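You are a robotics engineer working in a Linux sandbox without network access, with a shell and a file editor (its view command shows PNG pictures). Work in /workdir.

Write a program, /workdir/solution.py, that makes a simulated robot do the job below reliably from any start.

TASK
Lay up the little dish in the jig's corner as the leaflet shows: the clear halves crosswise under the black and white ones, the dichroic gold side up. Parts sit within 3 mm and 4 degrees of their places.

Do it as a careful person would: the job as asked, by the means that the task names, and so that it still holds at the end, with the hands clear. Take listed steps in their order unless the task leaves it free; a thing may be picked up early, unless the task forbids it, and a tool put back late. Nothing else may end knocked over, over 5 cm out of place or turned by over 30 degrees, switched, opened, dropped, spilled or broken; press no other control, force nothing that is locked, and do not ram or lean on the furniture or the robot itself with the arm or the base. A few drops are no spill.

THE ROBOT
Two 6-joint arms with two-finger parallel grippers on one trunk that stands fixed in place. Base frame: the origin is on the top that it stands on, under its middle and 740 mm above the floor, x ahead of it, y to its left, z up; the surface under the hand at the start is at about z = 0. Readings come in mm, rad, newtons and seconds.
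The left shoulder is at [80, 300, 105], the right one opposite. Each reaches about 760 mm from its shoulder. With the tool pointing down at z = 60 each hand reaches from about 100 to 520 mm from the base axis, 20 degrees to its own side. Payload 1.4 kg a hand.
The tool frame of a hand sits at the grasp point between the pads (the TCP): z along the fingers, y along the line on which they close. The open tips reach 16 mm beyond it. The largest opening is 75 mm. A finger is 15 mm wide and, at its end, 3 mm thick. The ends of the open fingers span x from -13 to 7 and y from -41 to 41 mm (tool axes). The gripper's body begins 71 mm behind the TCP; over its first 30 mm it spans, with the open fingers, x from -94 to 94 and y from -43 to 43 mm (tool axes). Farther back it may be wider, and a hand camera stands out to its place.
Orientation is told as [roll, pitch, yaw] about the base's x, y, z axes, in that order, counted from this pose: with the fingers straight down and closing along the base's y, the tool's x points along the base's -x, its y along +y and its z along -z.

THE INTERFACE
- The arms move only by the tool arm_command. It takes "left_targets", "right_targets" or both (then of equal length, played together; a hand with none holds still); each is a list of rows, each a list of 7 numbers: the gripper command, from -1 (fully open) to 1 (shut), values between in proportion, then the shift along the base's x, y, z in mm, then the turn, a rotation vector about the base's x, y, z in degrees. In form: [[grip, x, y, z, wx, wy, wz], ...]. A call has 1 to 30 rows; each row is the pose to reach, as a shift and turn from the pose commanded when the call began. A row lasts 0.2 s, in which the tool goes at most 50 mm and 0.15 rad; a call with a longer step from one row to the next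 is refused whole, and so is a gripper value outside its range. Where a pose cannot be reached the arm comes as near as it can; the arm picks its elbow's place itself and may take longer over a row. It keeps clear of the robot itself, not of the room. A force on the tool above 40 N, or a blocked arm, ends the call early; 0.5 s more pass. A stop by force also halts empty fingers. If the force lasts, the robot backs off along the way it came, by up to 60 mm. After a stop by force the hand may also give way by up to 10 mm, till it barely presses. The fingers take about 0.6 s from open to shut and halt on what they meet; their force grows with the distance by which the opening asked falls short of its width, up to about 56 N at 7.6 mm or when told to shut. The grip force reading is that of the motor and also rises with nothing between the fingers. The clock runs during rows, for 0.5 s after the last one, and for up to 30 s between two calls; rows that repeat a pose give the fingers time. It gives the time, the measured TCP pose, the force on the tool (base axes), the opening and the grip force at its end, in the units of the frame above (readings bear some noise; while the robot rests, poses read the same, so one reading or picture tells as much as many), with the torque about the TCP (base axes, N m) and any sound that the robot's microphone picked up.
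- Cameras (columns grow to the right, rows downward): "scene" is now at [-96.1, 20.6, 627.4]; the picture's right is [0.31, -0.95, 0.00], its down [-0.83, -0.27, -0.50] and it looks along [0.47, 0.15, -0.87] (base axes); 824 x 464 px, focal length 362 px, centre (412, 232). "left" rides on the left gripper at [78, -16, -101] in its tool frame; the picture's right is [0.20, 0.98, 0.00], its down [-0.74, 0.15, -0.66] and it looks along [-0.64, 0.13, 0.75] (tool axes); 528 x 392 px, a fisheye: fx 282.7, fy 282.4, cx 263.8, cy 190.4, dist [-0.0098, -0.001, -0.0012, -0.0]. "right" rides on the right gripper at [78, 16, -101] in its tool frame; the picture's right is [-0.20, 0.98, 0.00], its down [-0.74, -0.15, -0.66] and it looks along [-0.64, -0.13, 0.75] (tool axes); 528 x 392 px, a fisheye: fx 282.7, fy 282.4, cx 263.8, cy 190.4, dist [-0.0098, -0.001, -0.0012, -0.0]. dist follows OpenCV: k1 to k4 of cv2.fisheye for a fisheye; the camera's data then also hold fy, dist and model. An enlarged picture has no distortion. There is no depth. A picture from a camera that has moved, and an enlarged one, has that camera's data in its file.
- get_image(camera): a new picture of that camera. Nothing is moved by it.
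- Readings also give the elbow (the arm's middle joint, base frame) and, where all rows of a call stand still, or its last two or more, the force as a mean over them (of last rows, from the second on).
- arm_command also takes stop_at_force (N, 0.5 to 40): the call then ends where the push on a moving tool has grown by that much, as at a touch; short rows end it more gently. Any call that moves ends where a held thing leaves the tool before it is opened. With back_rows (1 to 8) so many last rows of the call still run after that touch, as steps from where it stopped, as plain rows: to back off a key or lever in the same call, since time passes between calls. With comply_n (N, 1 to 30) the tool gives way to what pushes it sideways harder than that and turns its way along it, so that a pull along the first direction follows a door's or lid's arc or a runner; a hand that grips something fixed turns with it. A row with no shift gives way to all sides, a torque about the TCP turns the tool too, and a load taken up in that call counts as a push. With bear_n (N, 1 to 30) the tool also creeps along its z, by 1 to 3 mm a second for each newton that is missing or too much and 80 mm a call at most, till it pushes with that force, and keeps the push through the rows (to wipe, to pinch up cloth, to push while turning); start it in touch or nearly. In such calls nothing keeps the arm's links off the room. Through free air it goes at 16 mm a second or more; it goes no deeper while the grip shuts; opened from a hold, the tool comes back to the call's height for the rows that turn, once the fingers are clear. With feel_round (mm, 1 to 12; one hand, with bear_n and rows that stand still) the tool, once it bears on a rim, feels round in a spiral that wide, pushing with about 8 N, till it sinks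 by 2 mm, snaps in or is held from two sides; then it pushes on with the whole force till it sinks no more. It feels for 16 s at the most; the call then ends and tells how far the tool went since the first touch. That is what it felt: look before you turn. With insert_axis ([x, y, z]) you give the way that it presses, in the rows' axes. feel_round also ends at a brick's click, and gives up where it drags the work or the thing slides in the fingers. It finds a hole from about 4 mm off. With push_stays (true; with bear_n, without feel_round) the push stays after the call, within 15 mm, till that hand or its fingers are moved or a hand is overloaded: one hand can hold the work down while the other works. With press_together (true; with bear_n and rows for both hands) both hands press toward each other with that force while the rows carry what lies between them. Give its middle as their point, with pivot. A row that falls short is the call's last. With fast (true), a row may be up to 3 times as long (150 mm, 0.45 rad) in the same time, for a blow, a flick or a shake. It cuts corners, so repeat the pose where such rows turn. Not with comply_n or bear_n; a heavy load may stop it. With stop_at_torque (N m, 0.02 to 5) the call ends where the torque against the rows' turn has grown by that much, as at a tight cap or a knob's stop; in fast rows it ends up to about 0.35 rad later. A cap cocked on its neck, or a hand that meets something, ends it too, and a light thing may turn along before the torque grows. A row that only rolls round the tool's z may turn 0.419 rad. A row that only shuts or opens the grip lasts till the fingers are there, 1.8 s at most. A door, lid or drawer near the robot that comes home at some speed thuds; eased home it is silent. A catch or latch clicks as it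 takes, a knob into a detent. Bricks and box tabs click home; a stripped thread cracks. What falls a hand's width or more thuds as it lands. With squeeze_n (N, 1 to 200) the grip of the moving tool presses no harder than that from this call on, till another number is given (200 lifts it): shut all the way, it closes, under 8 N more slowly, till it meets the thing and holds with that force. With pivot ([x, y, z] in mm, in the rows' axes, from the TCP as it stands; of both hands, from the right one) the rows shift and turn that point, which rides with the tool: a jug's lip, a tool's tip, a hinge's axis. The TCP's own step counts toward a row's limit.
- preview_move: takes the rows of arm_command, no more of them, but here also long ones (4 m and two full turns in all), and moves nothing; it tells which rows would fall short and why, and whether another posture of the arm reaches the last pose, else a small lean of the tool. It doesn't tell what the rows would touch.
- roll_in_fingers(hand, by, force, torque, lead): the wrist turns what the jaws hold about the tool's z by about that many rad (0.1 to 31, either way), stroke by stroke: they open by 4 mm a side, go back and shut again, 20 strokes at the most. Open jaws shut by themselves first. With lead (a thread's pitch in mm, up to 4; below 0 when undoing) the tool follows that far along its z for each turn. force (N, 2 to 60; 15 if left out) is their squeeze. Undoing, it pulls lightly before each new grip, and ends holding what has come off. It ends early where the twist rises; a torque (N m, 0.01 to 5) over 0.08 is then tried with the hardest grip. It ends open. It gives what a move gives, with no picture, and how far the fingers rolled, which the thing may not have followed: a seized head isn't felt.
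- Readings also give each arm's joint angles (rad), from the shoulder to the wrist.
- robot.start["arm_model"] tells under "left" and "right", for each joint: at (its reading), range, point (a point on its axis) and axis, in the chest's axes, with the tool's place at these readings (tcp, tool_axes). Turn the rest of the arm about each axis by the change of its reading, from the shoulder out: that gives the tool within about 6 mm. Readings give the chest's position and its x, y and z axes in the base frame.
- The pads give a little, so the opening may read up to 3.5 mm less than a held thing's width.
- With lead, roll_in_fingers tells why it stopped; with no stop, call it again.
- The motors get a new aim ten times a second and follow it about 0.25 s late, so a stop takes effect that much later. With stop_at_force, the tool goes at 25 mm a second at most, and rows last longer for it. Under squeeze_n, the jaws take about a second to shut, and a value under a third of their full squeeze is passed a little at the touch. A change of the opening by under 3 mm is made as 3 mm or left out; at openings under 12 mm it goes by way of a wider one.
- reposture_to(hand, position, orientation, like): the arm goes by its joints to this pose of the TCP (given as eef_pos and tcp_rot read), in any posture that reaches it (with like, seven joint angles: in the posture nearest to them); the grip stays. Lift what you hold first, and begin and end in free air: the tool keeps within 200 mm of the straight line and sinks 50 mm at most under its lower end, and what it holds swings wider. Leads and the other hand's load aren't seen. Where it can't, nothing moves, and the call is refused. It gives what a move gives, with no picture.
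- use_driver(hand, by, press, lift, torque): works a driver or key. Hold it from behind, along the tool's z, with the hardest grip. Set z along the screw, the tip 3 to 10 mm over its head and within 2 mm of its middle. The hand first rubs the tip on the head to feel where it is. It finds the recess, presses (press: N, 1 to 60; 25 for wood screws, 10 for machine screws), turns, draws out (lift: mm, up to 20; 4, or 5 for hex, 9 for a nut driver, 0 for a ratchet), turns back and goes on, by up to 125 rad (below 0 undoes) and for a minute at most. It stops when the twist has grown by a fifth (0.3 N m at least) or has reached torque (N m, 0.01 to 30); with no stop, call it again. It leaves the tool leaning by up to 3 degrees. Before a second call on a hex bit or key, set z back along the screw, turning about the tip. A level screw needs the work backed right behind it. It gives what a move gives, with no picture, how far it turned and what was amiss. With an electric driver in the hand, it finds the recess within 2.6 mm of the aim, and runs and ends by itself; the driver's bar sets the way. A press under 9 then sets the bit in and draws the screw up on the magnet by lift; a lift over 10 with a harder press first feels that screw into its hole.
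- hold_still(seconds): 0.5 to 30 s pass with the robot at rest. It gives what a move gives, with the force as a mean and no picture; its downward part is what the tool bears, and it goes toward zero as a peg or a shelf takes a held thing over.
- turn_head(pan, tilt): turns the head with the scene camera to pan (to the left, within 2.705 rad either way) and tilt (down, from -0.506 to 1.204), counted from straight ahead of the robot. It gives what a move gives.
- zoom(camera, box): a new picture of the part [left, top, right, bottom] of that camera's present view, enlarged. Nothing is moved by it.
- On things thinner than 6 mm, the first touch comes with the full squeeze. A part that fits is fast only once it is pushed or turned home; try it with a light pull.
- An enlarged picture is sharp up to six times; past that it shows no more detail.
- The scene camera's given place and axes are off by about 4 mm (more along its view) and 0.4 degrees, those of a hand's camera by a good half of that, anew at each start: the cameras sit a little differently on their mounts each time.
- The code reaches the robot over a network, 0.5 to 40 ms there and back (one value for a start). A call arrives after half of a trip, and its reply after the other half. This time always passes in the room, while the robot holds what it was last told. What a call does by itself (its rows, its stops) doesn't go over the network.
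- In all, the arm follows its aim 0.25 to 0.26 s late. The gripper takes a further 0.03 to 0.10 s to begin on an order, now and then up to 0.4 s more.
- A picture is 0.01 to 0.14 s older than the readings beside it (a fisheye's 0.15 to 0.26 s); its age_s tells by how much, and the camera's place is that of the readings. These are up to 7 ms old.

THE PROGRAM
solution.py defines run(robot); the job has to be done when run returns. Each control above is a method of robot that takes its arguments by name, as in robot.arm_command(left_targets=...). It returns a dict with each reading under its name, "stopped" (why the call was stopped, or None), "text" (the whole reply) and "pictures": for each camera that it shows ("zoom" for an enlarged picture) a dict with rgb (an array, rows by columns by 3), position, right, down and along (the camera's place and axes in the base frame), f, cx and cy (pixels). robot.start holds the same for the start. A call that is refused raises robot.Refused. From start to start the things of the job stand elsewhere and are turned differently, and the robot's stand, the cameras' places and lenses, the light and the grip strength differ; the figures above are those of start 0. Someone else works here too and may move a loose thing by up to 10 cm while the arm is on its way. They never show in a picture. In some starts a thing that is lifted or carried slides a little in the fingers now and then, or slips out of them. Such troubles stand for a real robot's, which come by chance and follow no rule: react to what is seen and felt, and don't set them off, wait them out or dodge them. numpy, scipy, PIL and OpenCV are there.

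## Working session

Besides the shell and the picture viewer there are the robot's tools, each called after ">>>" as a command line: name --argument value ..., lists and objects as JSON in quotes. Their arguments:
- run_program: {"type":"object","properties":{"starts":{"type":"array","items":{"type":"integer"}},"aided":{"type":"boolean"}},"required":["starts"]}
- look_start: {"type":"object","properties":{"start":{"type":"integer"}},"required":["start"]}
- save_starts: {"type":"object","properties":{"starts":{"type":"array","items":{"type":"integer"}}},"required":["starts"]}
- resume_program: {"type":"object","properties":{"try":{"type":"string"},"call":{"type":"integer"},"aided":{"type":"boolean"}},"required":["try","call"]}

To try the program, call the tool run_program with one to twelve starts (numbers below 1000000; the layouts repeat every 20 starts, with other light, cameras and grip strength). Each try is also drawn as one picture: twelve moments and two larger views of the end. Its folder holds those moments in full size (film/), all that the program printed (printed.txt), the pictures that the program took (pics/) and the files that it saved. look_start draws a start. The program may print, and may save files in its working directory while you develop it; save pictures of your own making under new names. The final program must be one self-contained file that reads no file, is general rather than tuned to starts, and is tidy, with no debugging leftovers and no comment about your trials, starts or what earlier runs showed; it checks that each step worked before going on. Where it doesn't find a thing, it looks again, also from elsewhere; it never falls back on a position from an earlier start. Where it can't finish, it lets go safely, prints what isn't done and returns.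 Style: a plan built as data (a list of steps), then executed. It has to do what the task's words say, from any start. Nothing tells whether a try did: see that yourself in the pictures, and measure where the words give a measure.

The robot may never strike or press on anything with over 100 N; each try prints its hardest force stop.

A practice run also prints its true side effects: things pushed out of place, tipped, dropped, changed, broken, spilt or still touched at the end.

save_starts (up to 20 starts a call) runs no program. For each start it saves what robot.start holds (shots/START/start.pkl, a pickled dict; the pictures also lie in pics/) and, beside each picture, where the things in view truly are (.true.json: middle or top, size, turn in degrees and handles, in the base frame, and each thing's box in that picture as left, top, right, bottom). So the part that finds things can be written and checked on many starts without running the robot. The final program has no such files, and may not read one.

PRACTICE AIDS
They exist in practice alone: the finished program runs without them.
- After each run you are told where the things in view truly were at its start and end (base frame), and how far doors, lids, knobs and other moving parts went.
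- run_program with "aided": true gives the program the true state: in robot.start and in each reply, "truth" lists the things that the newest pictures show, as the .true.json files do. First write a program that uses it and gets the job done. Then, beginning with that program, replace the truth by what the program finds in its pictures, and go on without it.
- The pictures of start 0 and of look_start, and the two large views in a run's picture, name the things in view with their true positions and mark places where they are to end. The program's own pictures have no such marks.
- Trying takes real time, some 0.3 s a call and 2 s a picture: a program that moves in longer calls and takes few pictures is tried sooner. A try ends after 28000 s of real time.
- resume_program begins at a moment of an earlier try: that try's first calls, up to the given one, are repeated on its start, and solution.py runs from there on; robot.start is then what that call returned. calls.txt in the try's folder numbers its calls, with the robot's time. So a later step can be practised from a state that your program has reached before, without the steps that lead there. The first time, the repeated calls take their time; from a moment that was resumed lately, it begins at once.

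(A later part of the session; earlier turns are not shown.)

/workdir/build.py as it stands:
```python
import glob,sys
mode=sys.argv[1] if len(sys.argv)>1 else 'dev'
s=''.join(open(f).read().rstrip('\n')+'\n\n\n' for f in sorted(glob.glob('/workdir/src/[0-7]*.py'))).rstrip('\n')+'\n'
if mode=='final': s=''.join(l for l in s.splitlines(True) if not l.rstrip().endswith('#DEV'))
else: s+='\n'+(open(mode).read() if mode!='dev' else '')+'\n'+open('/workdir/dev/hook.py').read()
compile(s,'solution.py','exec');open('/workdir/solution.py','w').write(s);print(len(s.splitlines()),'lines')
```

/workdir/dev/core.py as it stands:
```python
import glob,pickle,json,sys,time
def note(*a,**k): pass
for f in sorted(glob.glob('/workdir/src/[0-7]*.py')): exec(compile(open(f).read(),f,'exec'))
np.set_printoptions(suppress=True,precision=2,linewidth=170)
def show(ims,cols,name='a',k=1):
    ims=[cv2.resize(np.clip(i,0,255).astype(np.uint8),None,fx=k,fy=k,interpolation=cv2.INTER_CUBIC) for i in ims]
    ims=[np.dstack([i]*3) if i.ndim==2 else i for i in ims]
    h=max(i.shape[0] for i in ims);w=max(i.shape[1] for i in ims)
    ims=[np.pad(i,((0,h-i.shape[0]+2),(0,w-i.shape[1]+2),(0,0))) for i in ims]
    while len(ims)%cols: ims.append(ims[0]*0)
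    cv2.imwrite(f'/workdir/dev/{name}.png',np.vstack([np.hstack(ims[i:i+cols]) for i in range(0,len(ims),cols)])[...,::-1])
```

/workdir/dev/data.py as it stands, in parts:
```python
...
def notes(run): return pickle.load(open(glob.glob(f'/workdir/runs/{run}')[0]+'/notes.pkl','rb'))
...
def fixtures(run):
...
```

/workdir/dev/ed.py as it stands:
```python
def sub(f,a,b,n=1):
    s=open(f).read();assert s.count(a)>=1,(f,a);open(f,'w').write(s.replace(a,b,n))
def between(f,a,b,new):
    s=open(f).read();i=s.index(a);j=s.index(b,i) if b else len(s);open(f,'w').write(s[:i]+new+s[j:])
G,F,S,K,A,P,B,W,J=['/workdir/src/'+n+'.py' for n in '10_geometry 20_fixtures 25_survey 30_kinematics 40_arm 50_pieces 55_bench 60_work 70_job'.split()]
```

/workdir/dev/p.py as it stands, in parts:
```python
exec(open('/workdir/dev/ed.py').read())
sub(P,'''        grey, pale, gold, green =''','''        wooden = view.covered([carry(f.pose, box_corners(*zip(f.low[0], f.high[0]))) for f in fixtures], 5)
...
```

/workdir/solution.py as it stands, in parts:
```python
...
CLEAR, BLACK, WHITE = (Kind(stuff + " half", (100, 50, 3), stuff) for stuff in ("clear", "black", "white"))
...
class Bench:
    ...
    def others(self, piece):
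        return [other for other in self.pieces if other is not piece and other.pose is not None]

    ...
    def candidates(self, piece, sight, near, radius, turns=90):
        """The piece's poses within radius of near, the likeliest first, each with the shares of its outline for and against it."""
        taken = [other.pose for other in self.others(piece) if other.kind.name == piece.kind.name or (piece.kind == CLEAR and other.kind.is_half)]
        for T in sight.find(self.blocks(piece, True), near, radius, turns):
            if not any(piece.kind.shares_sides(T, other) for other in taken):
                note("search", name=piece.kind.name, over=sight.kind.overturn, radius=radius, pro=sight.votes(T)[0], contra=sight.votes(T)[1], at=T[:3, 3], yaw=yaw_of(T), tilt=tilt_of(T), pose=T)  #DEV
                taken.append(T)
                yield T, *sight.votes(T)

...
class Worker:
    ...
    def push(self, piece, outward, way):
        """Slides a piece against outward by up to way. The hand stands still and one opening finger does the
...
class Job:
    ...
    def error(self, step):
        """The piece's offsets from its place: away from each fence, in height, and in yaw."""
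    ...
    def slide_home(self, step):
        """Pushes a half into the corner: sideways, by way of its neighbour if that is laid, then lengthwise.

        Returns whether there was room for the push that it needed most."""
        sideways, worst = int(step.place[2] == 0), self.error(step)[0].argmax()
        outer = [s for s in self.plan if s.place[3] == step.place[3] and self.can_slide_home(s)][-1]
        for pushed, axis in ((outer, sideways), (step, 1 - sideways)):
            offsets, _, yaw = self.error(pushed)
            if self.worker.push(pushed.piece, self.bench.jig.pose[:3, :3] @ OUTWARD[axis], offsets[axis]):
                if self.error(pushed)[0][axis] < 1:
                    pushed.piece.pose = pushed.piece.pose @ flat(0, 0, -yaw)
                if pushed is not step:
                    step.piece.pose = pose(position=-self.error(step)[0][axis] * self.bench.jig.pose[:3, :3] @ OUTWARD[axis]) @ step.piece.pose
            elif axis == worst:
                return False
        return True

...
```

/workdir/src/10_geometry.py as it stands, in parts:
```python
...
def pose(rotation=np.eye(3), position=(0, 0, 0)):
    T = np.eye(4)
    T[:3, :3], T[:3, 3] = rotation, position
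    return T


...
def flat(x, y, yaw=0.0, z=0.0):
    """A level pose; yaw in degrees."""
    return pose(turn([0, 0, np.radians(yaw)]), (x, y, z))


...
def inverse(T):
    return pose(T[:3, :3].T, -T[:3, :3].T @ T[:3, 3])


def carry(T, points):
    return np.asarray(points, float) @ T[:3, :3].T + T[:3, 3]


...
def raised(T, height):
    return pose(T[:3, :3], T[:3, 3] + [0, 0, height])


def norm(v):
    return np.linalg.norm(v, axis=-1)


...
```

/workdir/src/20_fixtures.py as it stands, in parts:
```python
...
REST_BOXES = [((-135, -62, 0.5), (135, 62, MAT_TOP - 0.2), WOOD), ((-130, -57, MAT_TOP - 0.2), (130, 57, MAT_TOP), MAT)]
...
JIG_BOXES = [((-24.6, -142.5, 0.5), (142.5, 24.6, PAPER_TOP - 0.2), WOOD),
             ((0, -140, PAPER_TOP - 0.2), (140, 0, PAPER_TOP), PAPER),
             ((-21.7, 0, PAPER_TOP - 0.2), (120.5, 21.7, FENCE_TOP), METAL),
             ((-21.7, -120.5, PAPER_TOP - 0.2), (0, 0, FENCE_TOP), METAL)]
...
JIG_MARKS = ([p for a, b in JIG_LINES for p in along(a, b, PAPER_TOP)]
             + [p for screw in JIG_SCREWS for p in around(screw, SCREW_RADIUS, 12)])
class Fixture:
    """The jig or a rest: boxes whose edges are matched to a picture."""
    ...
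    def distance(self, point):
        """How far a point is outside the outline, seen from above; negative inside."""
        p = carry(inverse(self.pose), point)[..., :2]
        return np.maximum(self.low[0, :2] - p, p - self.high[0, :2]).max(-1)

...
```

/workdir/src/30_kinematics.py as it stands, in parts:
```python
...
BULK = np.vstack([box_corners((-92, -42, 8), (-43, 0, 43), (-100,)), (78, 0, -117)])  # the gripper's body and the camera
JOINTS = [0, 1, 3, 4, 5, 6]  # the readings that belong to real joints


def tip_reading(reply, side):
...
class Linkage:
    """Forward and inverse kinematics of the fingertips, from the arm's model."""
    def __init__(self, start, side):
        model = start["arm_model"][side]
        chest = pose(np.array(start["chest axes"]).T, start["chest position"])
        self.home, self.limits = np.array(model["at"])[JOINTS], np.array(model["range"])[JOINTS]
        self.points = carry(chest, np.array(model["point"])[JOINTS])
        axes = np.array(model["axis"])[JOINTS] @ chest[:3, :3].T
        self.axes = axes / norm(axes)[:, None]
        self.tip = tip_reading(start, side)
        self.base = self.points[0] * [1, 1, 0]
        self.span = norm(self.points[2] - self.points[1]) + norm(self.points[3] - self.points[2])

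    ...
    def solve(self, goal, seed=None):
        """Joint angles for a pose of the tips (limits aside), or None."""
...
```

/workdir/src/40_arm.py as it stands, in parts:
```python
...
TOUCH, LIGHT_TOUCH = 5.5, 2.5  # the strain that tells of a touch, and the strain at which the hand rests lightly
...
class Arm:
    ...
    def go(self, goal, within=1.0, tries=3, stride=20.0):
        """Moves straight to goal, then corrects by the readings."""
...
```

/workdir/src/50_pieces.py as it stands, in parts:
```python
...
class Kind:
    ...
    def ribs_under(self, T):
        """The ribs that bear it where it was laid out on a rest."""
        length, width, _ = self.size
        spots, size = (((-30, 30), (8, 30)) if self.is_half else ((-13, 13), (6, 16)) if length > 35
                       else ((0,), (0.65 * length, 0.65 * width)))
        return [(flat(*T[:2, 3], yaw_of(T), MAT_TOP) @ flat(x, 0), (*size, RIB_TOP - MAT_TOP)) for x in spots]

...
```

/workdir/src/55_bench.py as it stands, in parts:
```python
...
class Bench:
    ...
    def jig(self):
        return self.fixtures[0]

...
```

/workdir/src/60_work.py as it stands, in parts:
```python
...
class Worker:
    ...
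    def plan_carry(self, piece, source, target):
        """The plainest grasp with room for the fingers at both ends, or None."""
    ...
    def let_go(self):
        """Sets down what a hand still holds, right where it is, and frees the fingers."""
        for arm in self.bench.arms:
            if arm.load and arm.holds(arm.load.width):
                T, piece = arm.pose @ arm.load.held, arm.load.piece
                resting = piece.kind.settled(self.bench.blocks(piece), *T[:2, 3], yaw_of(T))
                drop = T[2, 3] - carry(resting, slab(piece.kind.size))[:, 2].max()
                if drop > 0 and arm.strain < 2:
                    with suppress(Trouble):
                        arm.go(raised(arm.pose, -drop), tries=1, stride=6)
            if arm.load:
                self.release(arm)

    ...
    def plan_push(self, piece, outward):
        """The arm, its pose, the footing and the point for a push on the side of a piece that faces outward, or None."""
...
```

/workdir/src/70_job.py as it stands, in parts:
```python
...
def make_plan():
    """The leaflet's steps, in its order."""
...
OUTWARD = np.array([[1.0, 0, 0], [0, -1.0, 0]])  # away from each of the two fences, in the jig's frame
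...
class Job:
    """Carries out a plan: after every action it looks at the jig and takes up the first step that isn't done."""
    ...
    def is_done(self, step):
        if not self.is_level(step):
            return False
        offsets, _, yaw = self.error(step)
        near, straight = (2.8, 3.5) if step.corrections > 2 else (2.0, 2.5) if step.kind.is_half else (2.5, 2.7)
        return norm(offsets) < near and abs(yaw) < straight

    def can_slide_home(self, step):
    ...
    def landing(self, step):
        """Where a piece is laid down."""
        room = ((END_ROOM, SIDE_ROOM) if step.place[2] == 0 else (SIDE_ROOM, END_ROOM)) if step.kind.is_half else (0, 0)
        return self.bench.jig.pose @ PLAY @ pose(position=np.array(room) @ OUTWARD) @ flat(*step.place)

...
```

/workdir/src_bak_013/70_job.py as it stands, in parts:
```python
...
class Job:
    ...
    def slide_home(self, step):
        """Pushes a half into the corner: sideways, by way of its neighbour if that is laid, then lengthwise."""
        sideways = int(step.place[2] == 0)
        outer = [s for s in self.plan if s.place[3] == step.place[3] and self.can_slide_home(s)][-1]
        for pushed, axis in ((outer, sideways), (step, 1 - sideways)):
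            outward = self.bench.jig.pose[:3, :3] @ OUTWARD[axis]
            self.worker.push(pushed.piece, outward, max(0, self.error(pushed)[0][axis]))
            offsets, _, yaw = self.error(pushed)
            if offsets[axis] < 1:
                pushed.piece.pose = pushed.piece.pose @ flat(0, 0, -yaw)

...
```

```bash
cd /workdir && cat > /tmp/e.py <<'EOF'
exec(open('/workdir/dev/ed.py').read())
sub(K,'''JOINTS = [0, 1, 3, 4, 5, 6]  # the readings that belong to real joints
''','''JOINTS = [0, 1, 3, 4, 5, 6]  # the readings that belong to real joints
ROLL_SPARE = 0.13  # rad kept from the ends of the wrist's roll, as its reading may be off
''')
sub(K,'''        self.points = carry(chest, np.array(model["point"])[JOINTS])
''','''        self.limits[-1] += ROLL_SPARE, -ROLL_SPARE
        self.points = carry(chest, np.array(model["point"])[JOINTS])
''')
sub(W,'''                if drop > 0 and arm.strain < 2:
                    with suppress(Trouble):
                        arm.go(raised(arm.pose, -drop), tries=1, stride=6)
''','''                steps = int(np.ceil(drop / 5))
                with suppress(Trouble):
                    for _ in range(steps):
                        if arm.strain < TOUCH:
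                            arm.go(raised(arm.pose, -drop / steps), tries=1)
''')
sub(J,'''        near, straight = (2.8, 3.5) if step.corrections > 2 else (2.0, 2.5) if step.kind.is_half else (2.5, 2.7)
        return norm(offsets) < near and abs(yaw) < straight
''','''        if step.corrections > 2:
            return norm(offsets) < 2.8 and abs(yaw) < 3.5
        built_on = any(later.tries for later in self.plan[self.plan.index(step) + 1:])
        return norm(offsets) < (2.5 if not step.kind.is_half else 2.1 if built_on else 1.5) and abs(yaw) < 2.6
''')
EOF
python3 /tmp/e.py && python3 build.py && grep -n "limits" src/*.py && python3 dev/t65.py 2>&1 | tail -3; ls dev | wc -l; grep -l plan_carry dev/*.py
```

```text
1972 lines
src/30_kinematics.py:21:        self.home, self.limits = np.array(model["at"])[JOINTS], np.array(model["range"])[JOINTS]
src/30_kinematics.py:22:        self.limits[-1] += ROLL_SPARE, -ROLL_SPARE
src/30_kinematics.py:42:        """Joint angles for a pose of the tips (limits aside), or None."""
src/30_kinematics.py:60:        """How far the posture for a pose stays from the joints' limits and a straight arm (rad), and the hand from the
src/30_kinematics.py:67:        return (min((q - self.limits[:, 0]).min(), (self.limits[:, 1] - q).min(), (bend - 0.3) / 2),
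625 0 [45.62  0.11] 0
120
dev/t19.py
```

```bash
cd /workdir && cat > dev/t71.py <<'EOF'
exec(open('/workdir/dev/data.py').read())
st=pickle.load(open(sorted(glob.glob('/workdir/shots/*/start.pkl'))[0],'rb'))
class R: start=st
LOG=[]
def note(tag,**k):
    if tag=='grasp': LOG.append(k)
done=set()
for p in sorted(glob.glob('/workdir/runs/0[23][0678]_*'))[::-1]:
    run=os.path.basename(p);lay=int(run.split('start')[1])%20
    if int(run[:3])<26 or lay in done or not os.path.exists(p+'/notes.pkl'): continue
    done.add(lay);stock=[k for t,k in notes(run) if t=='stock'][0];out=[]
    for spare in (0.13,0):
        job=Job(R,make_plan());b=job.bench
        for a in b.arms: a.linkage.limits[-1]+=np.array([1,-1])*(spare-ROLL_SPARE)
        b.fixtures=[Fixture('jig',JIG_BOXES,stock['fixtures'][0],JIG_MARKS)]+[Fixture('rest',REST_BOXES,T) for T in stock['fixtures'][1:]]
        for pc,(n,T) in zip(b.pieces,stock['pieces']): pc.pose=T
        for rest in b.fixtures[1:]:
            rest.ribs=[(inverse(rest.pose)@w,s) for pc in b.pieces if rest.distance(pc.pose[:3,3])<0 for w,s in pc.kind.ribs_under(pc.pose)]
        b.chart=np.zeros((131,401),np.float32).T.copy();res=[]
        for s in job.plan:
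            g=job.worker.plan_carry(s.piece,s.piece.pose,job.landing(s));k=LOG[-1] if g else None
            res.append(f"{k['side'][0]}{k['lean']}r{k['risk']}" +('n' if k['gap']<4 else '')+(f"s{k['shift']}" if k['shift'] else '')+('q' if k['angle'] else '') if g else 'via')
            s.piece.pose=job.landing(s)
            if s.kind.is_half:
                if not all(job.worker.plan_push(s.piece,b.jig.pose[:3,:3]@o) for o in OUTWARD): res[-1]+='!PUSH'
            s.piece.pose=b.jig.pose@flat(*s.place)
        out.append(res)
    print(lay,' '.join(a if a==c else f'[{c}->{a}]' for a,c in zip(*out)))
EOF
python3 dev/t71.py
```

```text
18 l0r0 l0r0 l0r0 r0r0 r16r0 r8r0 r16r0 r8r0 r0r0 r0r0
17 l0r0 l0r0 l0r0 l0r0 l16r0 l8r0 [l-16r0q->via] l-8r0 r-16r0 [r0r0->r16r1]
14 l0r0 l0r0 l0r0 r0r0 r8r0 r0r0 r8r0 r0r0 r0r0 r0r0
13 r0r0 r0r0 r0r0 r0r0 r0r0 r0r0 r0r0 r0r0 r0r0 r0r0
12 l0r0 l0r0 l0r0 r0r0 r8r0 r0r0 r0r0 r0r0 r0r0 r0r0
10 l0r0 l0r0 l0r0 l0r0 l0r0 l0r0 l8r0 l0r0 via l0r0
9 l0r0 l0r0 l0r0 r0r0 r16r0 r8r0 r16r0 r8r0 r0r0 r0r0
7 r0r0 r0r0 r0r0 r0r0 r0r0 r0r0 r0r0 r0r0 r0r0 r0r0
6 l0r0 l0r0 l0r0 r0r0 r8r0 r0r0 r8r0 r0r0 r0r0 r0r0
3 l0r0 l0r0 l0r0 l0r0 l0r0 l0r0 l0r0 l0r0 [l0r0->l16r0] l0r0
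1 l0r0 l0r0 l0r0 r0r0 r16r0 r8r0 r16r0 r8r0 r0r0 r0r0
0 l0r0 l0r0 l0r0 l0r0 l0r0 l0r0 l8r0 l0r0 via [l-8r0->l-16r0]
19 l0r0 l0r0 l0r0 l0r0 l0r0 l0r0 l16r0 l16r0 r-16r0 [r-8r0->r16r0]
16 r0r0 r0r0 r0r0 r0r0 r0r0 r0r0 r0r0 r0r0 r0r0 r0r0
15 l0r0 l0r0 l0r0 r0r0 r8r0 r0r0 r0r0 r0r2 r0r0 r-16r0
11 l0r0 l0r0 l0r0 l0r0 l0r0 l0r0 l16r0 [l0r0->l8r0] [l-16r0->via] l-16r0
8 l0r0 l0r0 l0r0 r0r0 r16r0 r8r0 r16r0 r8r0 r0r0 r0r0
5 l0r0 l0r0 l0r0 r0r0 r8r0 r0r0 r0r0 r0r2 r0r0 r-8r0
4 l0r0 l0r0 l0r0 l0r0 l0r0 l0r0 l16r0 [r-8r0->l16r0] r-8r0 r0r0
2 l0r0 l0r0 l0r0 r0r0 r8r0 r0r0 r0r0 r0r0 r0r0 r0r0
```

```bash
cd /workdir && for s in 0.08 0.06; do echo $s; sed "s/for spare in (0.13,0)/for spare in ($s,0)/" dev/t71.py > /tmp/t.py; python3 /tmp/t.py | grep '\->'; done; python3 - <<'EOF'
exec(open('/workdir/dev/data.py').read())
np.set_printoptions(precision=3,suppress=True,linewidth=200)
st=pickle.load(open(sorted(glob.glob('/workdir/shots/*/start.pkl'))[0],'rb'))
L={s:Linkage(st,s) for s in('left','right')}
B=[]
for p in sorted(glob.glob('/workdir/runs/0[23][0678]_*')):
    run=os.path.basename(p)
    if int(run[:3])<26 or not os.path.exists(p+'/notes.pkl'): continue
    last={};b={}
    for t,k in notes(run):
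        if t=='move': last[k['side']]=np.array(k['reply'][k['side']+'_joint angles'])[JOINTS]
        if t=='look' and k['count']>100 and k['share']>.5 and k['side'] in last:
            q=L[k['side']].solve(k['tips'],last[k['side']])
            if q is not None and abs(q[5])>1.5: b.setdefault((k['side'],np.sign(q[5])),[]).append((last[k['side']]-q)[5]*np.sign(q[5]))
    B+=[np.median(v) for v in b.values()]
print(len(B),np.percentile(B,[1,10,50,75,90,95,99,100]))
EOF
```

```text
0.08
17 l0r0 l0r0 l0r0 l0r0 l16r0 l8r0 l-16r0q l-8r0 r-16r0 [r0r0->r-16r0]
3 l0r0 l0r0 l0r0 l0r0 l0r0 l0r0 l0r0 l0r0 [l0r0->l16r0] l0r0
0 l0r0 l0r0 l0r0 l0r0 l0r0 l0r0 l8r0 l0r0 via [l-8r0->l-16r0]
11 l0r0 l0r0 l0r0 l0r0 l0r0 l0r0 l16r0 [l0r0->l8r0] [l-16r0->via] l-16r0
4 l0r0 l0r0 l0r0 l0r0 l0r0 l0r0 l16r0 [r-8r0->l16r0] r-8r0 r0r0
0.06
17 l0r0 l0r0 l0r0 l0r0 l16r0 l8r0 l-16r0q l-8r0 r-16r0 [r0r0->r-8r0]
3 l0r0 l0r0 l0r0 l0r0 l0r0 l0r0 l0r0 l0r0 [l0r0->l-8r0] l0r0
0 l0r0 l0r0 l0r0 l0r0 l0r0 l0r0 l8r0 l0r0 via [l-8r0->l-16r0]
11 l0r0 l0r0 l0r0 l0r0 l0r0 l0r0 l16r0 l0r0 [l-16r0->via] l-16r0
4 l0r0 l0r0 l0r0 l0r0 l0r0 l0r0 l16r0 [r-8r0->l16r0] r-8r0 r0r0
78 [-0.079 -0.039 -0.001  0.011  0.038  0.042  0.065  0.081]
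```

```bash
cd /workdir && sed -i 's/^ROLL_SPARE = 0.13/ROLL_SPARE = 0.06/' src/30_kinematics.py && rm -rf src_bak_031 && cp -r src src_bak_031 && python3 build.py final && grep -n -i -E "note\(|PEEK|#DEV|pickle|open\(|truth|start [0-9]|trial|debug" solution.py; python3 -m pyflakes solution.py 2>/dev/null | head; python3 - <<'EOF'
import ast,re
s=open('/workdir/solution.py').read();t=ast.parse(s)
names=[n.name for n in ast.walk(t) if isinstance(n,(ast.FunctionDef,ast.ClassDef))]+[x.id for n in t.body if isinstance(n,ast.Assign) for tg in n.targets for x in ast.walk(tg) if isinstance(x,ast.Name)]
print('unused:',[n for n in set(names) if len(re.findall(r'\b'+n+r'\b',s))<2])
imps=[a.asname or a.name for n in t.body if isinstance(n,(ast.Import,ast.ImportFrom)) for a in n.names];print([i for i in imps if len(re.findall(r'\b'+i+r'\b',s))<2])
print(max(map(len,s.splitlines())),sum(len(l)>140 for l in s.splitlines()))
for i,l in enumerate(s.splitlines()):
    if len(l)>140: print(i+1,len(l),l.strip()[:70])
EOF
```

```text
1924 lines
unused: []
[]
146 2
1248 146 taken = [other.pose for other in self.others(piece) if other.kind.name
1834 143 step.piece.pose = pose(position=-self.error(step)[0][axis] * self.benc
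```

```bash
cd /workdir && cat > /tmp/e.py <<'EOF'
exec(open('/workdir/dev/ed.py').read())
sub(B,'''        taken = [other.pose for other in self.others(piece) if other.kind.name == piece.kind.name or (piece.kind == CLEAR and other.kind.is_half)]
''','''        taken = [other.pose for other in self.others(piece)
                 if other.kind.name == piece.kind.name or (piece.kind == CLEAR and other.kind.is_half)]
''')
sub(J,'''            if self.worker.push(pushed.piece, self.bench.jig.pose[:3, :3] @ OUTWARD[axis], offsets[axis]):
''','''            outward = self.bench.jig.pose[:3, :3] @ OUTWARD[axis]
            if self.worker.push(pushed.piece, outward, offsets[axis]):
''')
sub(J,"pose(position=-self.error(step)[0][axis] * self.bench.jig.pose[:3, :3] @ OUTWARD[axis]) @ step.piece.pose","pose(position=-self.error(step)[0][axis] * outward) @ step.piece.pose")
EOF
python3 /tmp/e.py && rm -rf src_bak_031 && cp -r src src_bak_031 && python3 build.py final && python3 -c "import solution" && md5sum solution.py
```

```text
1926 lines
f3c715e0b4686aa878463859fd0c9195  solution.py
```

>>> run_program --starts '[422,424,425,428,431,435,436,439,437,420,423,430]'

```text
start 422: the program ran to its end; ended at 824 s after 597 calls; force stops 0; side effects: none; picture: runs/032_start422/film.png
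truly, at the start (base frame, mm): clear glass half middle [275.0, 374.0, 21.0], turned -62.0 degrees; clear glass half middle [318.0, 295.0, 21.0], turned -62.0 degrees; black glass half middle [360.0, 215.0, 21.0], turned -62.0 degrees; white glass half middle [225.0, -157.0, 21.0], turned -84.0 degrees; broad dichroic bar middle [263.0, -235.0, 21.0], turned -84.0 degrees; slim dichroic bar middle [204.0, -242.0, 21.0], turned -84.0 degrees; dichroic oblong middle [271.0, -305.0, 21.0], turned -84.0 degrees; little dichroic square middle [211.0, -311.0, 21.0], turned -84.0 degrees; turquoise frit pebble middle [277.0, -360.0, 23.0], turned -84.0 degrees; turquoise frit pebble middle [217.0, -367.0, 23.0], turned -84.0 degrees; ribbed sheet rest middle [318.0, 295.0, 10.0], turned -62.0 degrees; ribbed offcut rest middle [235.0, -256.0, 10.0], turned -84.0 degrees; sealed aqua frit jar middle [630.0, -420.0, 48.0], turned -102.0 degrees; lay-up leaflet middle [561.0, 3.0, 133.0], turned -90.0 degrees; sealed ivory frit jar middle [660.0, -520.0, 48.0], turned -82.0 degrees
truly, at the end (base frame, mm): clear glass half middle [315.0, 0.0, 14.0], turned -180.0 degrees; clear glass half middle [365.0, 0.0, 14.0], turned -180.0 degrees; black glass half middle [340.0, 25.0, 17.0], turned -90.0 degrees; white glass half middle [340.0, -25.0, 17.0], turned -90.0 degrees; broad dichroic bar middle [375.0, 26.0, 20.0], turned 90.0 degrees; slim dichroic bar middle [302.0, 25.0, 20.0], turned 90.0 degrees; dichroic oblong middle [349.0, 26.0, 20.0], turned -90.0 degrees; little dichroic square middle [324.0, 25.0, 20.0], turned -180.0 degrees; turquoise frit pebble middle [365.0, -25.0, 22.0], turned -18.0 degrees; turquoise frit pebble middle [313.0, -24.0, 22.0], turned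 -113.0 degrees; ribbed sheet rest middle [318.0, 294.0, 10.0], turned -62.0 degrees; ribbed offcut rest middle [235.0, -256.0, 10.0], turned -84.0 degrees; sealed aqua frit jar middle [630.0, -420.0, 48.0], turned -102.0 degrees; sealed ivory frit jar middle [660.0, -520.0, 48.0], turned -82.0 degrees
Starting over with this step: the clear half slipped out of the fingers.
Starting over with this step: the clear half slipped out of the fingers.
Starting over with this step: the clear half slipped out of the fingers.
The dish is laid up.

start 424: the program ran to its end; ended at 735 s after 524 calls; force stops 0; side effects: none; picture: runs/032_start424/film.png
truly, at the start (base frame, mm): clear glass half middle [286.0, 474.0, 21.0], turned -99.0 degrees; clear glass half middle [272.0, 385.0, 21.0], turned -99.0 degrees; black glass half middle [258.0, 296.0, 21.0], turned -99.0 degrees; white glass half middle [170.0, -8.0, 21.0], turned -66.0 degrees; broad dichroic bar middle [231.0, -71.0, 21.0], turned -66.0 degrees; slim dichroic bar middle [177.0, -96.0, 21.0], turned -66.0 degrees; dichroic oblong middle [260.0, -135.0, 21.0], turned -66.0 degrees; little dichroic square middle [206.0, -159.0, 21.0], turned -66.0 degrees; turquoise frit pebble middle [283.0, -186.0, 23.0], turned -66.0 degrees; turquoise frit pebble middle [229.0, -210.0, 23.0], turned -66.0 degrees; lay-up leaflet middle [547.0, 196.0, 133.0], turned -76.0 degrees; ribbed sheet rest middle [272.0, 385.0, 10.0], turned -99.0 degrees; sealed aqua frit jar middle [630.0, -320.0, 48.0], turned -102.0 degrees; ribbed offcut rest middle [211.0, -100.0, 10.0], turned -66.0 degrees; sealed ivory frit jar middle [660.0, -420.0, 48.0], turned -82.0 degrees
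truly, at the end (base frame, mm): clear glass half middle [315.0, 100.0, 14.0], turned 180.0 degrees; black glass half middle [340.0, 125.0, 17.0], turned -90.0 degrees; white glass half middle [340.0, 75.0, 17.0], turned 90.0 degrees; broad dichroic bar middle [377.0, 124.0, 20.0], turned -90.0 degrees; slim dichroic bar middle [302.0, 124.0, 20.0], turned -90.0 degrees; dichroic oblong middle [349.0, 124.0, 20.0], turned -90.0 degrees; little dichroic square middle [323.0, 124.0, 20.0], turned -90.0 degrees; turquoise frit pebble middle [366.0, 76.0, 22.0], turned 112.0 degrees; turquoise frit pebble middle [315.0, 75.0, 22.0], turned 174.0 degrees; ribbed sheet rest middle [272.0, 385.0, 10.0], turned -99.0 degrees; ribbed offcut rest middle [211.0, -100.0, 10.0], turned -66.0 degrees; lay-up leaflet middle [547.0, 196.0, 133.0], turned -76.0 degrees; sealed aqua frit jar middle [630.0, -320.0, 48.0], turned -102.0 degrees; sealed ivory frit jar middle [660.0, -420.0, 48.0], turned -82.0 degrees
The dish is laid up.

start 425: the program ran to its end; ended at 611 s after 451 calls; force stops 0; side effects: none; picture: runs/032_start425/film.png
truly, at the start (base frame, mm): clear glass half middle [371.0, 321.0, 21.0], turned -88.0 degrees; clear glass half middle [374.0, 231.0, 21.0], turned -88.0 degrees; black glass half middle [376.0, 141.0, 21.0], turned -88.0 degrees; white glass half middle [285.0, -200.0, 21.0], turned -115.0 degrees; broad dichroic bar middle [278.0, -287.0, 21.0], turned -115.0 degrees; slim dichroic bar middle [224.0, -261.0, 21.0], turned -115.0 degrees; dichroic oblong middle [249.0, -350.0, 21.0], turned -115.0 degrees; little dichroic square middle [194.0, -325.0, 21.0], turned -115.0 degrees; turquoise frit pebble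 middle [225.0, -401.0, 23.0], turned -115.0 degrees; ribbed sheet rest middle [374.0, 231.0, 10.0], turned -88.0 degrees; ribbed offcut rest middle [243.0, -290.0, 10.0], turned -115.0 degrees; sealed aqua frit jar middle [630.0, -420.0, 48.0], turned -102.0 degrees; lay-up leaflet middle [610.0, 84.0, 133.0], turned -85.0 degrees; sealed ivory frit jar middle [660.0, -520.0, 48.0], turned -82.0 degrees
truly, at the end (base frame, mm): clear glass half middle [315.0, 0.0, 14.0], turned 180.0 degrees; clear glass half middle [365.0, 0.0, 14.0], turned 180.0 degrees; black glass half middle [340.0, 25.0, 17.0], turned -90.0 degrees; white glass half middle [340.0, -25.0, 17.0], turned -90.0 degrees; broad dichroic bar middle [377.0, 25.0, 20.0], turned -90.0 degrees; slim dichroic bar middle [302.0, 25.0, 20.0], turned -91.0 degrees; dichroic oblong middle [349.0, 26.0, 20.0], turned -90.0 degrees; little dichroic square middle [323.0, 25.0, 20.0], turned 179.0 degrees; turquoise frit pebble middle [314.0, -25.0, 22.0], turned -144.0 degrees; turquoise frit pebble middle [366.0, -25.0, 22.0], turned 125.0 degrees; ribbed offcut rest middle [243.0, -290.0, 10.0], turned -115.0 degrees; ribbed sheet rest middle [374.0, 231.0, 10.0], turned -88.0 degrees; sealed aqua frit jar middle [630.0, -420.0, 48.0], turned -102.0 degrees; sealed ivory frit jar middle [660.0, -520.0, 48.0], turned -82.0 degrees; lay-up leaflet middle [610.0, 84.0, 133.0], turned -85.0 degrees
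The dish is laid up.

start 428: the program ran to its end; ended at 836 s after 632 calls; force stops 0; side effects: none; picture: runs/032_start428/film.png
truly, at the start (base frame, mm): clear glass half middle [391.0, 379.0, 21.0], turned -89.0 degrees; clear glass half middle [393.0, 289.0, 21.0], turned -89.0 degrees; black glass half middle [394.0, 199.0, 21.0], turned -89.0 degrees; white glass half middle [332.0, -159.0, 21.0], turned -74.0 degrees; broad dichroic bar middle [384.0, -229.0, 21.0], turned -74.0 degrees; slim dichroic bar middle [326.0, -246.0, 21.0], turned -74.0 degrees; dichroic oblong middle [403.0, -296.0, 21.0], turned -74.0 degrees; little dichroic square middle [346.0, -313.0, 21.0], turned -74.0 degrees; turquoise frit pebble middle [419.0, -350.0, 23.0], turned -74.0 degrees; turquoise frit pebble middle [361.0, -367.0, 23.0], turned -74.0 degrees; ribbed sheet rest middle [393.0, 289.0, 10.0], turned -89.0 degrees; ribbed offcut rest middle [360.0, -255.0, 10.0], turned -74.0 degrees; lay-up leaflet middle [597.0, 154.0, 133.0], turned -97.0 degrees; sealed aqua frit jar middle [630.0, -370.0, 48.0], turned -102.0 degrees; sealed ivory frit jar middle [660.0, -470.0, 48.0], turned -82.0 degrees
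truly, at the end (base frame, mm): clear glass half middle [315.0, 50.0, 14.0], turned -180.0 degrees; clear glass half middle [365.0, 50.0, 14.0], turned 180.0 degrees; black glass half middle [340.0, 75.0, 17.0], turned -90.0 degrees; white glass half middle [340.0, 25.0, 17.0], turned -90.0 degrees; broad dichroic bar middle [376.0, 77.0, 20.0], turned 90.0 degrees; slim dichroic bar middle [301.0, 76.0, 20.0], turned 90.0 degrees; dichroic oblong middle [350.0, 75.0, 20.0], turned -90.0 degrees; little dichroic square middle [321.0, 75.0, 20.0], turned -180.0 degrees; turquoise frit pebble middle [366.0, 25.0, 22.0], turned -15.0 degrees; turquoise frit pebble middle [315.0, 25.0, 22.0], turned -45.0 degrees; ribbed offcut rest middle [360.0, -255.0, 10.0], turned -74.0 degrees; ribbed sheet rest middle [393.0, 289.0, 10.0], turned -89.0 degrees; sealed aqua frit jar middle [630.0, -370.0, 48.0], turned -102.0 degrees; lay-up leaflet middle [597.0, 154.0, 133.0], turned -97.0 degrees; sealed ivory frit jar middle [660.0, -470.0, 48.0], turned -82.0 degrees
Starting over with this step: the clear half slipped out of the fingers.
Starting over with this step: the white half slipped out of the fingers.
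Starting over with this step: the white half slipped out of the fingers.
The dish is laid up.

start 431: the program ran to its end; ended at 661 s after 463 calls; force stops 0; side effects: none; picture: runs/032_start431/film.png
truly, at the start (base frame, mm): clear glass half middle [243.0, 546.0, 21.0], turned -93.0 degrees; clear glass half middle [239.0, 456.0, 21.0], turned -93.0 degrees; black glass half middle [235.0, 366.0, 21.0], turned -93.0 degrees; white glass half middle [280.0, 21.0, 21.0], turned -92.0 degrees; broad dichroic bar middle [307.0, -62.0, 21.0], turned -92.0 degrees; slim dichroic bar middle [247.0, -60.0, 21.0], turned -92.0 degrees; dichroic oblong middle [305.0, -132.0, 21.0], turned -92.0 degrees; little dichroic square middle [245.0, -130.0, 21.0], turned -92.0 degrees; turquoise frit pebble middle [303.0, -188.0, 23.0], turned -92.0 degrees; turquoise frit pebble middle [243.0, -186.0, 23.0], turned -92.0 degrees; lay-up leaflet middle [598.0, 165.0, 133.0], turned -88.0 degrees; ribbed sheet rest middle [239.0, 456.0, 10.0], turned -93.0 degrees; sealed aqua frit jar middle [630.0, -220.0, 48.0], turned -102.0 degrees; sealed ivory frit jar middle [660.0, -320.0, 48.0], turned -82.0 degrees; ribbed offcut rest middle [277.0, -79.0, 10.0], turned -92.0 degrees
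truly, at the end (base frame, mm): clear glass half middle [315.0, 200.0, 14.0], turned -180.0 degrees; clear glass half middle [365.0, 200.0, 14.0], turned 0.0 degrees; black glass half middle [340.0, 225.0, 17.0], turned -90.0 degrees; white glass half middle [340.0, 175.0, 17.0], turned -90.0 degrees; broad dichroic bar middle [377.0, 225.0, 20.0], turned -91.0 degrees; slim dichroic bar middle [302.0, 225.0, 20.0], turned -90.0 degrees; dichroic oblong middle [350.0, 225.0, 20.0], turned -90.0 degrees; little dichroic square middle [323.0, 225.0, 20.0], turned 0.0 degrees; turquoise frit pebble middle [364.0, 174.0, 22.0], turned -64.0 degrees; turquoise frit pebble middle [314.0, 175.0, 22.0], turned 148.0 degrees; ribbed sheet rest middle [239.0, 456.0, 10.0], turned -93.0 degrees; ribbed offcut rest middle [277.0, -79.0, 10.0], turned -92.0 degrees; lay-up leaflet middle [598.0, 165.0, 133.0], turned -88.0 degrees; sealed aqua frit jar middle [630.0, -220.0, 48.0], turned -102.0 degrees; sealed ivory frit jar middle [660.0, -320.0, 48.0], turned -82.0 degrees
The dish is laid up.

start 435: the program ran to its end; ended at 656 s after 482 calls; force stops 0; side effects: none; picture: runs/032_start435/film.png
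truly, at the start (base frame, mm): clear glass half middle [299.0, 339.0, 21.0], turned -117.0 degrees; clear glass half middle [258.0, 259.0, 21.0], turned -117.0 degrees; black glass half middle [218.0, 179.0, 21.0], turned -117.0 degrees; white glass half middle [234.0, -157.0, 21.0], turned -99.0 degrees; broad dichroic bar middle [250.0, -243.0, 21.0], turned -99.0 degrees; slim dichroic bar middle [191.0, -234.0, 21.0], turned -99.0 degrees; dichroic oblong middle [239.0, -312.0, 21.0], turned -99.0 degrees; little dichroic square middle [180.0, -303.0, 21.0], turned -99.0 degrees; turquoise frit pebble middle [231.0, -368.0, 23.0], turned -99.0 degrees; ribbed sheet rest middle [258.0, 259.0, 10.0], turned -117.0 degrees; ribbed offcut rest middle [218.0, -256.0, 10.0], turned -99.0 degrees; sealed aqua frit jar middle [630.0, -420.0, 48.0], turned -102.0 degrees; lay-up leaflet middle [545.0, -4.0, 133.0], turned -85.0 degrees; sealed ivory frit jar middle [660.0, -520.0, 48.0], turned -82.0 degrees
truly, at the end (base frame, mm): clear glass half middle [315.0, 0.0, 14.0], turned -180.0 degrees; clear glass half middle [365.0, 0.0, 14.0], turned -180.0 degrees; black glass half middle [340.0, 25.0, 17.0], turned -90.0 degrees; white glass half middle [340.0, -25.0, 17.0], turned -90.0 degrees; broad dichroic bar middle [376.0, 24.0, 20.0], turned -90.0 degrees; slim dichroic bar middle [302.0, 25.0, 20.0], turned -90.0 degrees; dichroic oblong middle [349.0, 26.0, 20.0], turned -90.0 degrees; little dichroic square middle [323.0, 26.0, 20.0], turned 90.0 degrees; turquoise frit pebble middle [365.0, -25.0, 22.0], turned -44.0 degrees; turquoise frit pebble middle [315.0, -24.0, 22.0], turned 20.0 degrees; ribbed sheet rest middle [258.0, 259.0, 10.0], turned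 -117.0 degrees; ribbed offcut rest middle [218.0, -256.0, 10.0], turned -99.0 degrees; sealed aqua frit jar middle [630.0, -420.0, 48.0], turned -102.0 degrees; sealed ivory frit jar middle [660.0, -520.0, 48.0], turned -82.0 degrees
The dish is laid up.

start 436: the program ran to its end; ended at 1210 s after 848 calls; force stops 0; side effects: none; picture: runs/032_start436/film.png
truly, at the start (base frame, mm): clear glass half middle [206.0, 100.0, 21.0], turned -103.0 degrees; clear glass half middle [186.0, 12.0, 21.0], turned -103.0 degrees; black glass half middle [166.0, -76.0, 21.0], turned -103.0 degrees; white glass half middle [284.0, -408.0, 21.0], turned -81.0 degrees; broad dichroic bar middle [327.0, -484.0, 21.0], turned -81.0 degrees; slim dichroic bar middle [268.0, -494.0, 21.0], turned -81.0 degrees; dichroic oblong middle [339.0, -553.0, 21.0], turned -81.0 degrees; little dichroic square middle [279.0, -563.0, 21.0], turned -81.0 degrees; turquoise frit pebble middle [348.0, -608.0, 23.0], turned -81.0 degrees; turquoise frit pebble middle [288.0, -618.0, 23.0], turned -81.0 degrees; ribbed offcut rest middle [301.0, -507.0, 10.0], turned -81.0 degrees; ribbed sheet rest middle [186.0, 12.0, 10.0], turned -103.0 degrees; sealed aqua frit jar middle [630.0, -620.0, 48.0], turned -102.0 degrees
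truly, at the end (base frame, mm): clear glass half middle [315.0, -200.0, 14.0], turned 180.0 degrees; clear glass half middle [365.0, -200.0, 14.0], turned 0.0 degrees; black glass half middle [340.0, -175.0, 17.0], turned 90.0 degrees; white glass half middle [340.0, -225.0, 17.0], turned -90.0 degrees; broad dichroic bar middle [375.0, -175.0, 20.0], turned -90.0 degrees; slim dichroic bar middle [302.0, -174.0, 20.0], turned 90.0 degrees; dichroic oblong middle [349.0, -175.0, 20.0], turned -90.0 degrees; little dichroic square middle [322.0, -174.0, 20.0], turned -90.0 degrees; turquoise frit pebble middle [365.0, -226.0, 22.0], turned -19.0 degrees; turquoise frit pebble middle [314.0, -226.0, 22.0], turned -78.0 degrees; ribbed offcut rest middle [300.0, -507.0, 10.0], turned -81.0 degrees; lay-up leaflet middle [548.0, -334.0, 133.0], turned -106.0 degrees; ribbed sheet rest middle [187.0, 12.0, 10.0], turned -103.0 degrees
Starting over with this step: the clear half slipped out of the fingers.
Starting over with this step: the black half slipped out of the fingers.
The dish is laid up.

start 439: the program ran to its end; ended at 1268 s after 767 calls; force stops 0; side effects: none; picture: runs/032_start439/film.png
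truly, at the start (base frame, mm): clear glass half middle [309.0, 497.0, 21.0], turned -108.0 degrees; clear glass half middle [281.0, 411.0, 21.0], turned -108.0 degrees; black glass half middle [252.0, 326.0, 21.0], turned -108.0 degrees; white glass half middle [176.0, -10.0, 21.0], turned -78.0 degrees; broad dichroic bar middle [222.0, -84.0, 21.0], turned -78.0 degrees; slim dichroic bar middle [164.0, -97.0, 21.0], turned -78.0 degrees; dichroic oblong middle [237.0, -153.0, 21.0], turned -78.0 degrees; little dichroic square middle [178.0, -165.0, 21.0], turned -78.0 degrees; turquoise frit pebble middle [249.0, -208.0, 23.0], turned -78.0 degrees; turquoise frit pebble middle [190.0, -220.0, 23.0], turned -78.0 degrees; ribbed sheet rest middle [281.0, 411.0, 10.0], turned -108.0 degrees; sealed aqua frit jar middle [630.0, -270.0, 48.0], turned -102.0 degrees; lay-up leaflet middle [558.0, 99.0, 133.0], turned -86.0 degrees; sealed ivory frit jar middle [660.0, -370.0, 48.0], turned -82.0 degrees; ribbed offcut rest middle [197.0, -108.0, 10.0], turned -78.0 degrees
truly, at the end (base frame, mm): clear glass half middle [315.0, 150.0, 14.0], turned -180.0 degrees; clear glass half middle [365.0, 150.0, 14.0], turned -180.0 degrees; black glass half middle [340.0, 175.0, 17.0], turned -90.0 degrees; white glass half middle [340.0, 125.0, 17.0], turned 90.0 degrees; broad dichroic bar middle [377.0, 174.0, 20.0], turned -90.0 degrees; slim dichroic bar middle [303.0, 175.0, 20.0], turned -90.0 degrees; dichroic oblong middle [349.0, 176.0, 20.0], turned -90.0 degrees; little dichroic square middle [323.0, 174.0, 20.0], turned -91.0 degrees; turquoise frit pebble middle [365.0, 126.0, 22.0], turned 103.0 degrees; turquoise frit pebble middle [316.0, 126.0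, 22.0], turned 134.0 degrees; ribbed sheet rest middle [281.0, 411.0, 10.0], turned -108.0 degrees; ribbed offcut rest middle [197.0, -108.0, 10.0], turned -78.0 degrees; sealed aqua frit jar middle [630.0, -270.0, 48.0], turned -102.0 degrees; lay-up leaflet middle [577.0, 97.0, 133.0], turned -87.0 degrees; sealed ivory frit jar middle [660.0, -370.0, 48.0], turned -82.0 degrees
Starting over with this step: the clear half slipped out of the fingers.
Starting over with this step: something is under the fingers.
Starting over with this step: something is under the fingers.
The dish is laid up.

start 437: the program ran to its end; ended at 628 s after 449 calls; force stops 0; side effects: none; picture: runs/032_start437/film.png
truly, at the start (base frame, mm): clear glass half middle [347.0, 519.0, 21.0], turned -74.0 degrees; clear glass half middle [372.0, 432.0, 21.0], turned -74.0 degrees; black glass half middle [398.0, 346.0, 21.0], turned -74.0 degrees; white glass half middle [259.0, -43.0, 21.0], turned -99.0 degrees; broad dichroic bar middle [276.0, -128.0, 21.0], turned -99.0 degrees; slim dichroic bar middle [217.0, -119.0, 21.0], turned -99.0 degrees; dichroic oblong middle [266.0, -197.0, 21.0], turned -99.0 degrees; little dichroic square middle [206.0, -188.0, 21.0], turned -99.0 degrees; turquoise frit pebble middle [257.0, -253.0, 23.0], turned -99.0 degrees; turquoise frit pebble middle [198.0, -244.0, 23.0], turned -99.0 degrees; ribbed sheet rest middle [372.0, 432.0, 10.0], turned -74.0 degrees; sealed aqua frit jar middle [630.0, -270.0, 48.0], turned -102.0 degrees; ribbed offcut rest middle [244.0, -141.0, 10.0], turned -99.0 degrees; lay-up leaflet middle [627.0, 180.0, 133.0], turned -83.0 degrees; sealed ivory frit jar middle [660.0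, -370.0, 48.0], turned -82.0 degrees
truly, at the end (base frame, mm): clear glass half middle [315.0, 150.0, 14.0], turned 180.0 degrees; black glass half middle [340.0, 175.0, 17.0], turned -90.0 degrees; white glass half middle [340.0, 125.0, 17.0], turned -90.0 degrees; broad dichroic bar middle [377.0, 175.0, 20.0], turned -90.0 degrees; slim dichroic bar middle [303.0, 174.0, 20.0], turned -90.0 degrees; dichroic oblong middle [349.0, 175.0, 20.0], turned 90.0 degrees; little dichroic square middle [322.0, 176.0, 20.0], turned 0.0 degrees; turquoise frit pebble middle [366.0, 126.0, 22.0], turned 109.0 degrees; turquoise frit pebble middle [314.0, 126.0, 22.0], turned 20.0 degrees; ribbed sheet rest middle [372.0, 432.0, 10.0], turned -74.0 degrees; ribbed offcut rest middle [244.0, -141.0, 10.0], turned -99.0 degrees; sealed aqua frit jar middle [630.0, -270.0, 48.0], turned -102.0 degrees; lay-up leaflet middle [627.0, 180.0, 133.0], turned -83.0 degrees; sealed ivory frit jar middle [660.0, -370.0, 48.0], turned -82.0 degrees
The dish is laid up.

start 420: the program ran to its end; ended at 662 s after 452 calls; force stops 0; side effects: none; picture: runs/032_start420/film.png
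truly, at the start (base frame, mm): clear glass half middle [341.0, 563.0, 21.0], turned -87.0 degrees; clear glass half middle [345.0, 473.0, 21.0], turned -87.0 degrees; black glass half middle [349.0, 383.0, 21.0], turned -87.0 degrees; white glass half middle [175.0, 15.0, 21.0], turned -62.0 degrees; broad dichroic bar middle [240.0, -43.0, 21.0], turned -62.0 degrees; slim dichroic bar middle [187.0, -71.0, 21.0], turned -62.0 degrees; dichroic oblong middle [273.0, -105.0, 21.0], turned -62.0 degrees; little dichroic square middle [220.0, -133.0, 21.0], turned -62.0 degrees; turquoise frit pebble middle [299.0, -155.0, 23.0], turned -62.0 degrees; turquoise frit pebble middle [246.0, -183.0, 23.0], turned -62.0 degrees; ribbed sheet rest middle [345.0, 473.0, 10.0], turned -87.0 degrees; sealed aqua frit jar middle [630.0, -220.0, 48.0], turned -102.0 degrees; lay-up leaflet middle [626.0, 140.0, 133.0], turned -79.0 degrees; sealed ivory frit jar middle [660.0, -320.0, 48.0], turned -82.0 degrees; ribbed offcut rest middle [222.0, -73.0, 10.0], turned -62.0 degrees
truly, at the end (base frame, mm): clear glass half middle [315.0, 200.0, 14.0], turned -180.0 degrees; clear glass half middle [365.0, 200.0, 14.0], turned 0.0 degrees; black glass half middle [340.0, 225.0, 17.0], turned -90.0 degrees; white glass half middle [340.0, 175.0, 17.0], turned 90.0 degrees; broad dichroic bar middle [377.0, 225.0, 20.0], turned -90.0 degrees; slim dichroic bar middle [302.0, 225.0, 20.0], turned -90.0 degrees; dichroic oblong middle [349.0, 226.0, 20.0], turned -90.0 degrees; little dichroic square middle [323.0, 226.0, 20.0], turned 180.0 degrees; turquoise frit pebble middle [366.0, 175.0, 22.0], turned -152.0 degrees; turquoise frit pebble middle [315.0, 175.0, 22.0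], turned 177.0 degrees; ribbed sheet rest middle [345.0, 473.0, 10.0], turned -87.0 degrees; ribbed offcut rest middle [222.0, -73.0, 10.0], turned -62.0 degrees; lay-up leaflet middle [626.0, 140.0, 133.0], turned -79.0 degrees; sealed aqua frit jar middle [630.0, -220.0, 48.0], turned -102.0 degrees; sealed ivory frit jar middle [660.0, -320.0, 48.0], turned -82.0 degrees
The dish is laid up.

start 423: the program ran to its end; ended at 614 s after 416 calls; force stops 0; side effects: none; picture: runs/032_start423/film.png
truly, at the start (base frame, mm): clear glass half middle [299.0, 592.0, 21.0], turned -78.0 degrees; clear glass half middle [318.0, 505.0, 21.0], turned -78.0 degrees; black glass half middle [338.0, 417.0, 21.0], turned -78.0 degrees; white glass half middle [176.0, 61.0, 21.0], turned -64.0 degrees; broad dichroic bar middle [239.0, 0.0, 21.0], turned -64.0 degrees; slim dichroic bar middle [185.0, -26.0, 21.0], turned -64.0 degrees; dichroic oblong middle [269.0, -63.0, 21.0], turned -64.0 degrees; little dichroic square middle [215.0, -89.0, 21.0], turned -64.0 degrees; turquoise frit pebble middle [293.0, -114.0, 23.0], turned -64.0 degrees; turquoise frit pebble middle [239.0, -140.0, 23.0], turned -64.0 degrees; lay-up leaflet middle [590.0, 283.0, 133.0], turned -80.0 degrees; ribbed sheet rest middle [318.0, 505.0, 10.0], turned -78.0 degrees; sealed aqua frit jar middle [630.0, -220.0, 48.0], turned -102.0 degrees; sealed ivory frit jar middle [660.0, -320.0, 48.0], turned -82.0 degrees; ribbed offcut rest middle [220.0, -29.0, 10.0], turned -64.0 degrees
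truly, at the end (base frame, mm): clear glass half middle [315.0, 200.0, 14.0], turned 180.0 degrees; clear glass half middle [365.0, 200.0, 14.0], turned 0.0 degrees; black glass half middle [340.0, 225.0, 17.0], turned -90.0 degrees; white glass half middle [340.0, 175.0, 17.0], turned 90.0 degrees; broad dichroic bar middle [377.0, 224.0, 20.0], turned -90.0 degrees; slim dichroic bar middle [303.0, 225.0, 20.0], turned -90.0 degrees; dichroic oblong middle [349.0, 223.0, 20.0], turned -90.0 degrees; little dichroic square middle [322.0, 227.0, 20.0], turned -180.0 degrees; turquoise frit pebble middle [365.0, 175.0, 22.0], turned 174.0 degrees; turquoise frit pebble middle [315.0, 174.0, 22.0], turned 174.0 degrees; ribbed sheet rest middle [318.0, 505.0, 10.0], turned -78.0 degrees; lay-up leaflet middle [590.0, 283.0, 133.0], turned -80.0 degrees; ribbed offcut rest middle [220.0, -29.0, 10.0], turned -64.0 degrees; sealed aqua frit jar middle [630.0, -220.0, 48.0], turned -102.0 degrees; sealed ivory frit jar middle [660.0, -320.0, 48.0], turned -82.0 degrees
The dish is laid up.

start 430: the program ran to its end; ended at 643 s after 444 calls; force stops 0; side effects: none; picture: runs/032_start430/film.png
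truly, at the start (base frame, mm): clear glass half middle [380.0, 537.0, 21.0], turned -93.0 degrees; clear glass half middle [375.0, 447.0, 21.0], turned -93.0 degrees; black glass half middle [371.0, 357.0, 21.0], turned -93.0 degrees; white glass half middle [230.0, 1.0, 21.0], turned -115.0 degrees; broad dichroic bar middle [223.0, -86.0, 21.0], turned -115.0 degrees; slim dichroic bar middle [169.0, -61.0, 21.0], turned -115.0 degrees; dichroic oblong middle [194.0, -150.0, 21.0], turned -115.0 degrees; little dichroic square middle [139.0, -125.0, 21.0], turned -115.0 degrees; turquoise frit pebble middle [170.0, -201.0, 23.0], turned -115.0 degrees; turquoise frit pebble middle [116.0, -176.0, 23.0], turned -115.0 degrees; ribbed sheet rest middle [375.0, 447.0, 10.0], turned -93.0 degrees; lay-up leaflet middle [587.0, 210.0, 133.0], turned -87.0 degrees; sealed aqua frit jar middle [630.0, -220.0, 48.0], turned -102.0 degrees; sealed ivory frit jar middle [660.0, -320.0, 48.0], turned -82.0 degrees; ribbed offcut rest middle [188.0, -90.0, 10.0], turned -115.0 degrees
truly, at the end (base frame, mm): clear glass half middle [315.0, 200.0, 14.0], turned 180.0 degrees; clear glass half middle [365.0, 200.0, 14.0], turned 0.0 degrees; black glass half middle [340.0, 225.0, 17.0], turned -90.0 degrees; white glass half middle [340.0, 175.0, 17.0], turned -90.0 degrees; broad dichroic bar middle [376.0, 225.0, 20.0], turned -91.0 degrees; slim dichroic bar middle [303.0, 224.0, 20.0], turned -90.0 degrees; dichroic oblong middle [349.0, 226.0, 20.0], turned -89.0 degrees; little dichroic square middle [323.0, 226.0, 20.0], turned -180.0 degrees; turquoise frit pebble middle [365.0, 175.0, 22.0], turned -54.0 degrees; turquoise frit pebble middle [316.0, 174.0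, 22.0], turned -85.0 degrees; ribbed sheet rest middle [375.0, 447.0, 10.0], turned -93.0 degrees; ribbed offcut rest middle [188.0, -90.0, 10.0], turned -115.0 degrees; lay-up leaflet middle [587.0, 210.0, 133.0], turned -87.0 degrees; sealed aqua frit jar middle [630.0, -220.0, 48.0], turned -102.0 degrees; sealed ivory frit jar middle [660.0, -320.0, 48.0], turned -82.0 degrees
Starting over with this step: something is under the fingers.
The dish is laid up.
```

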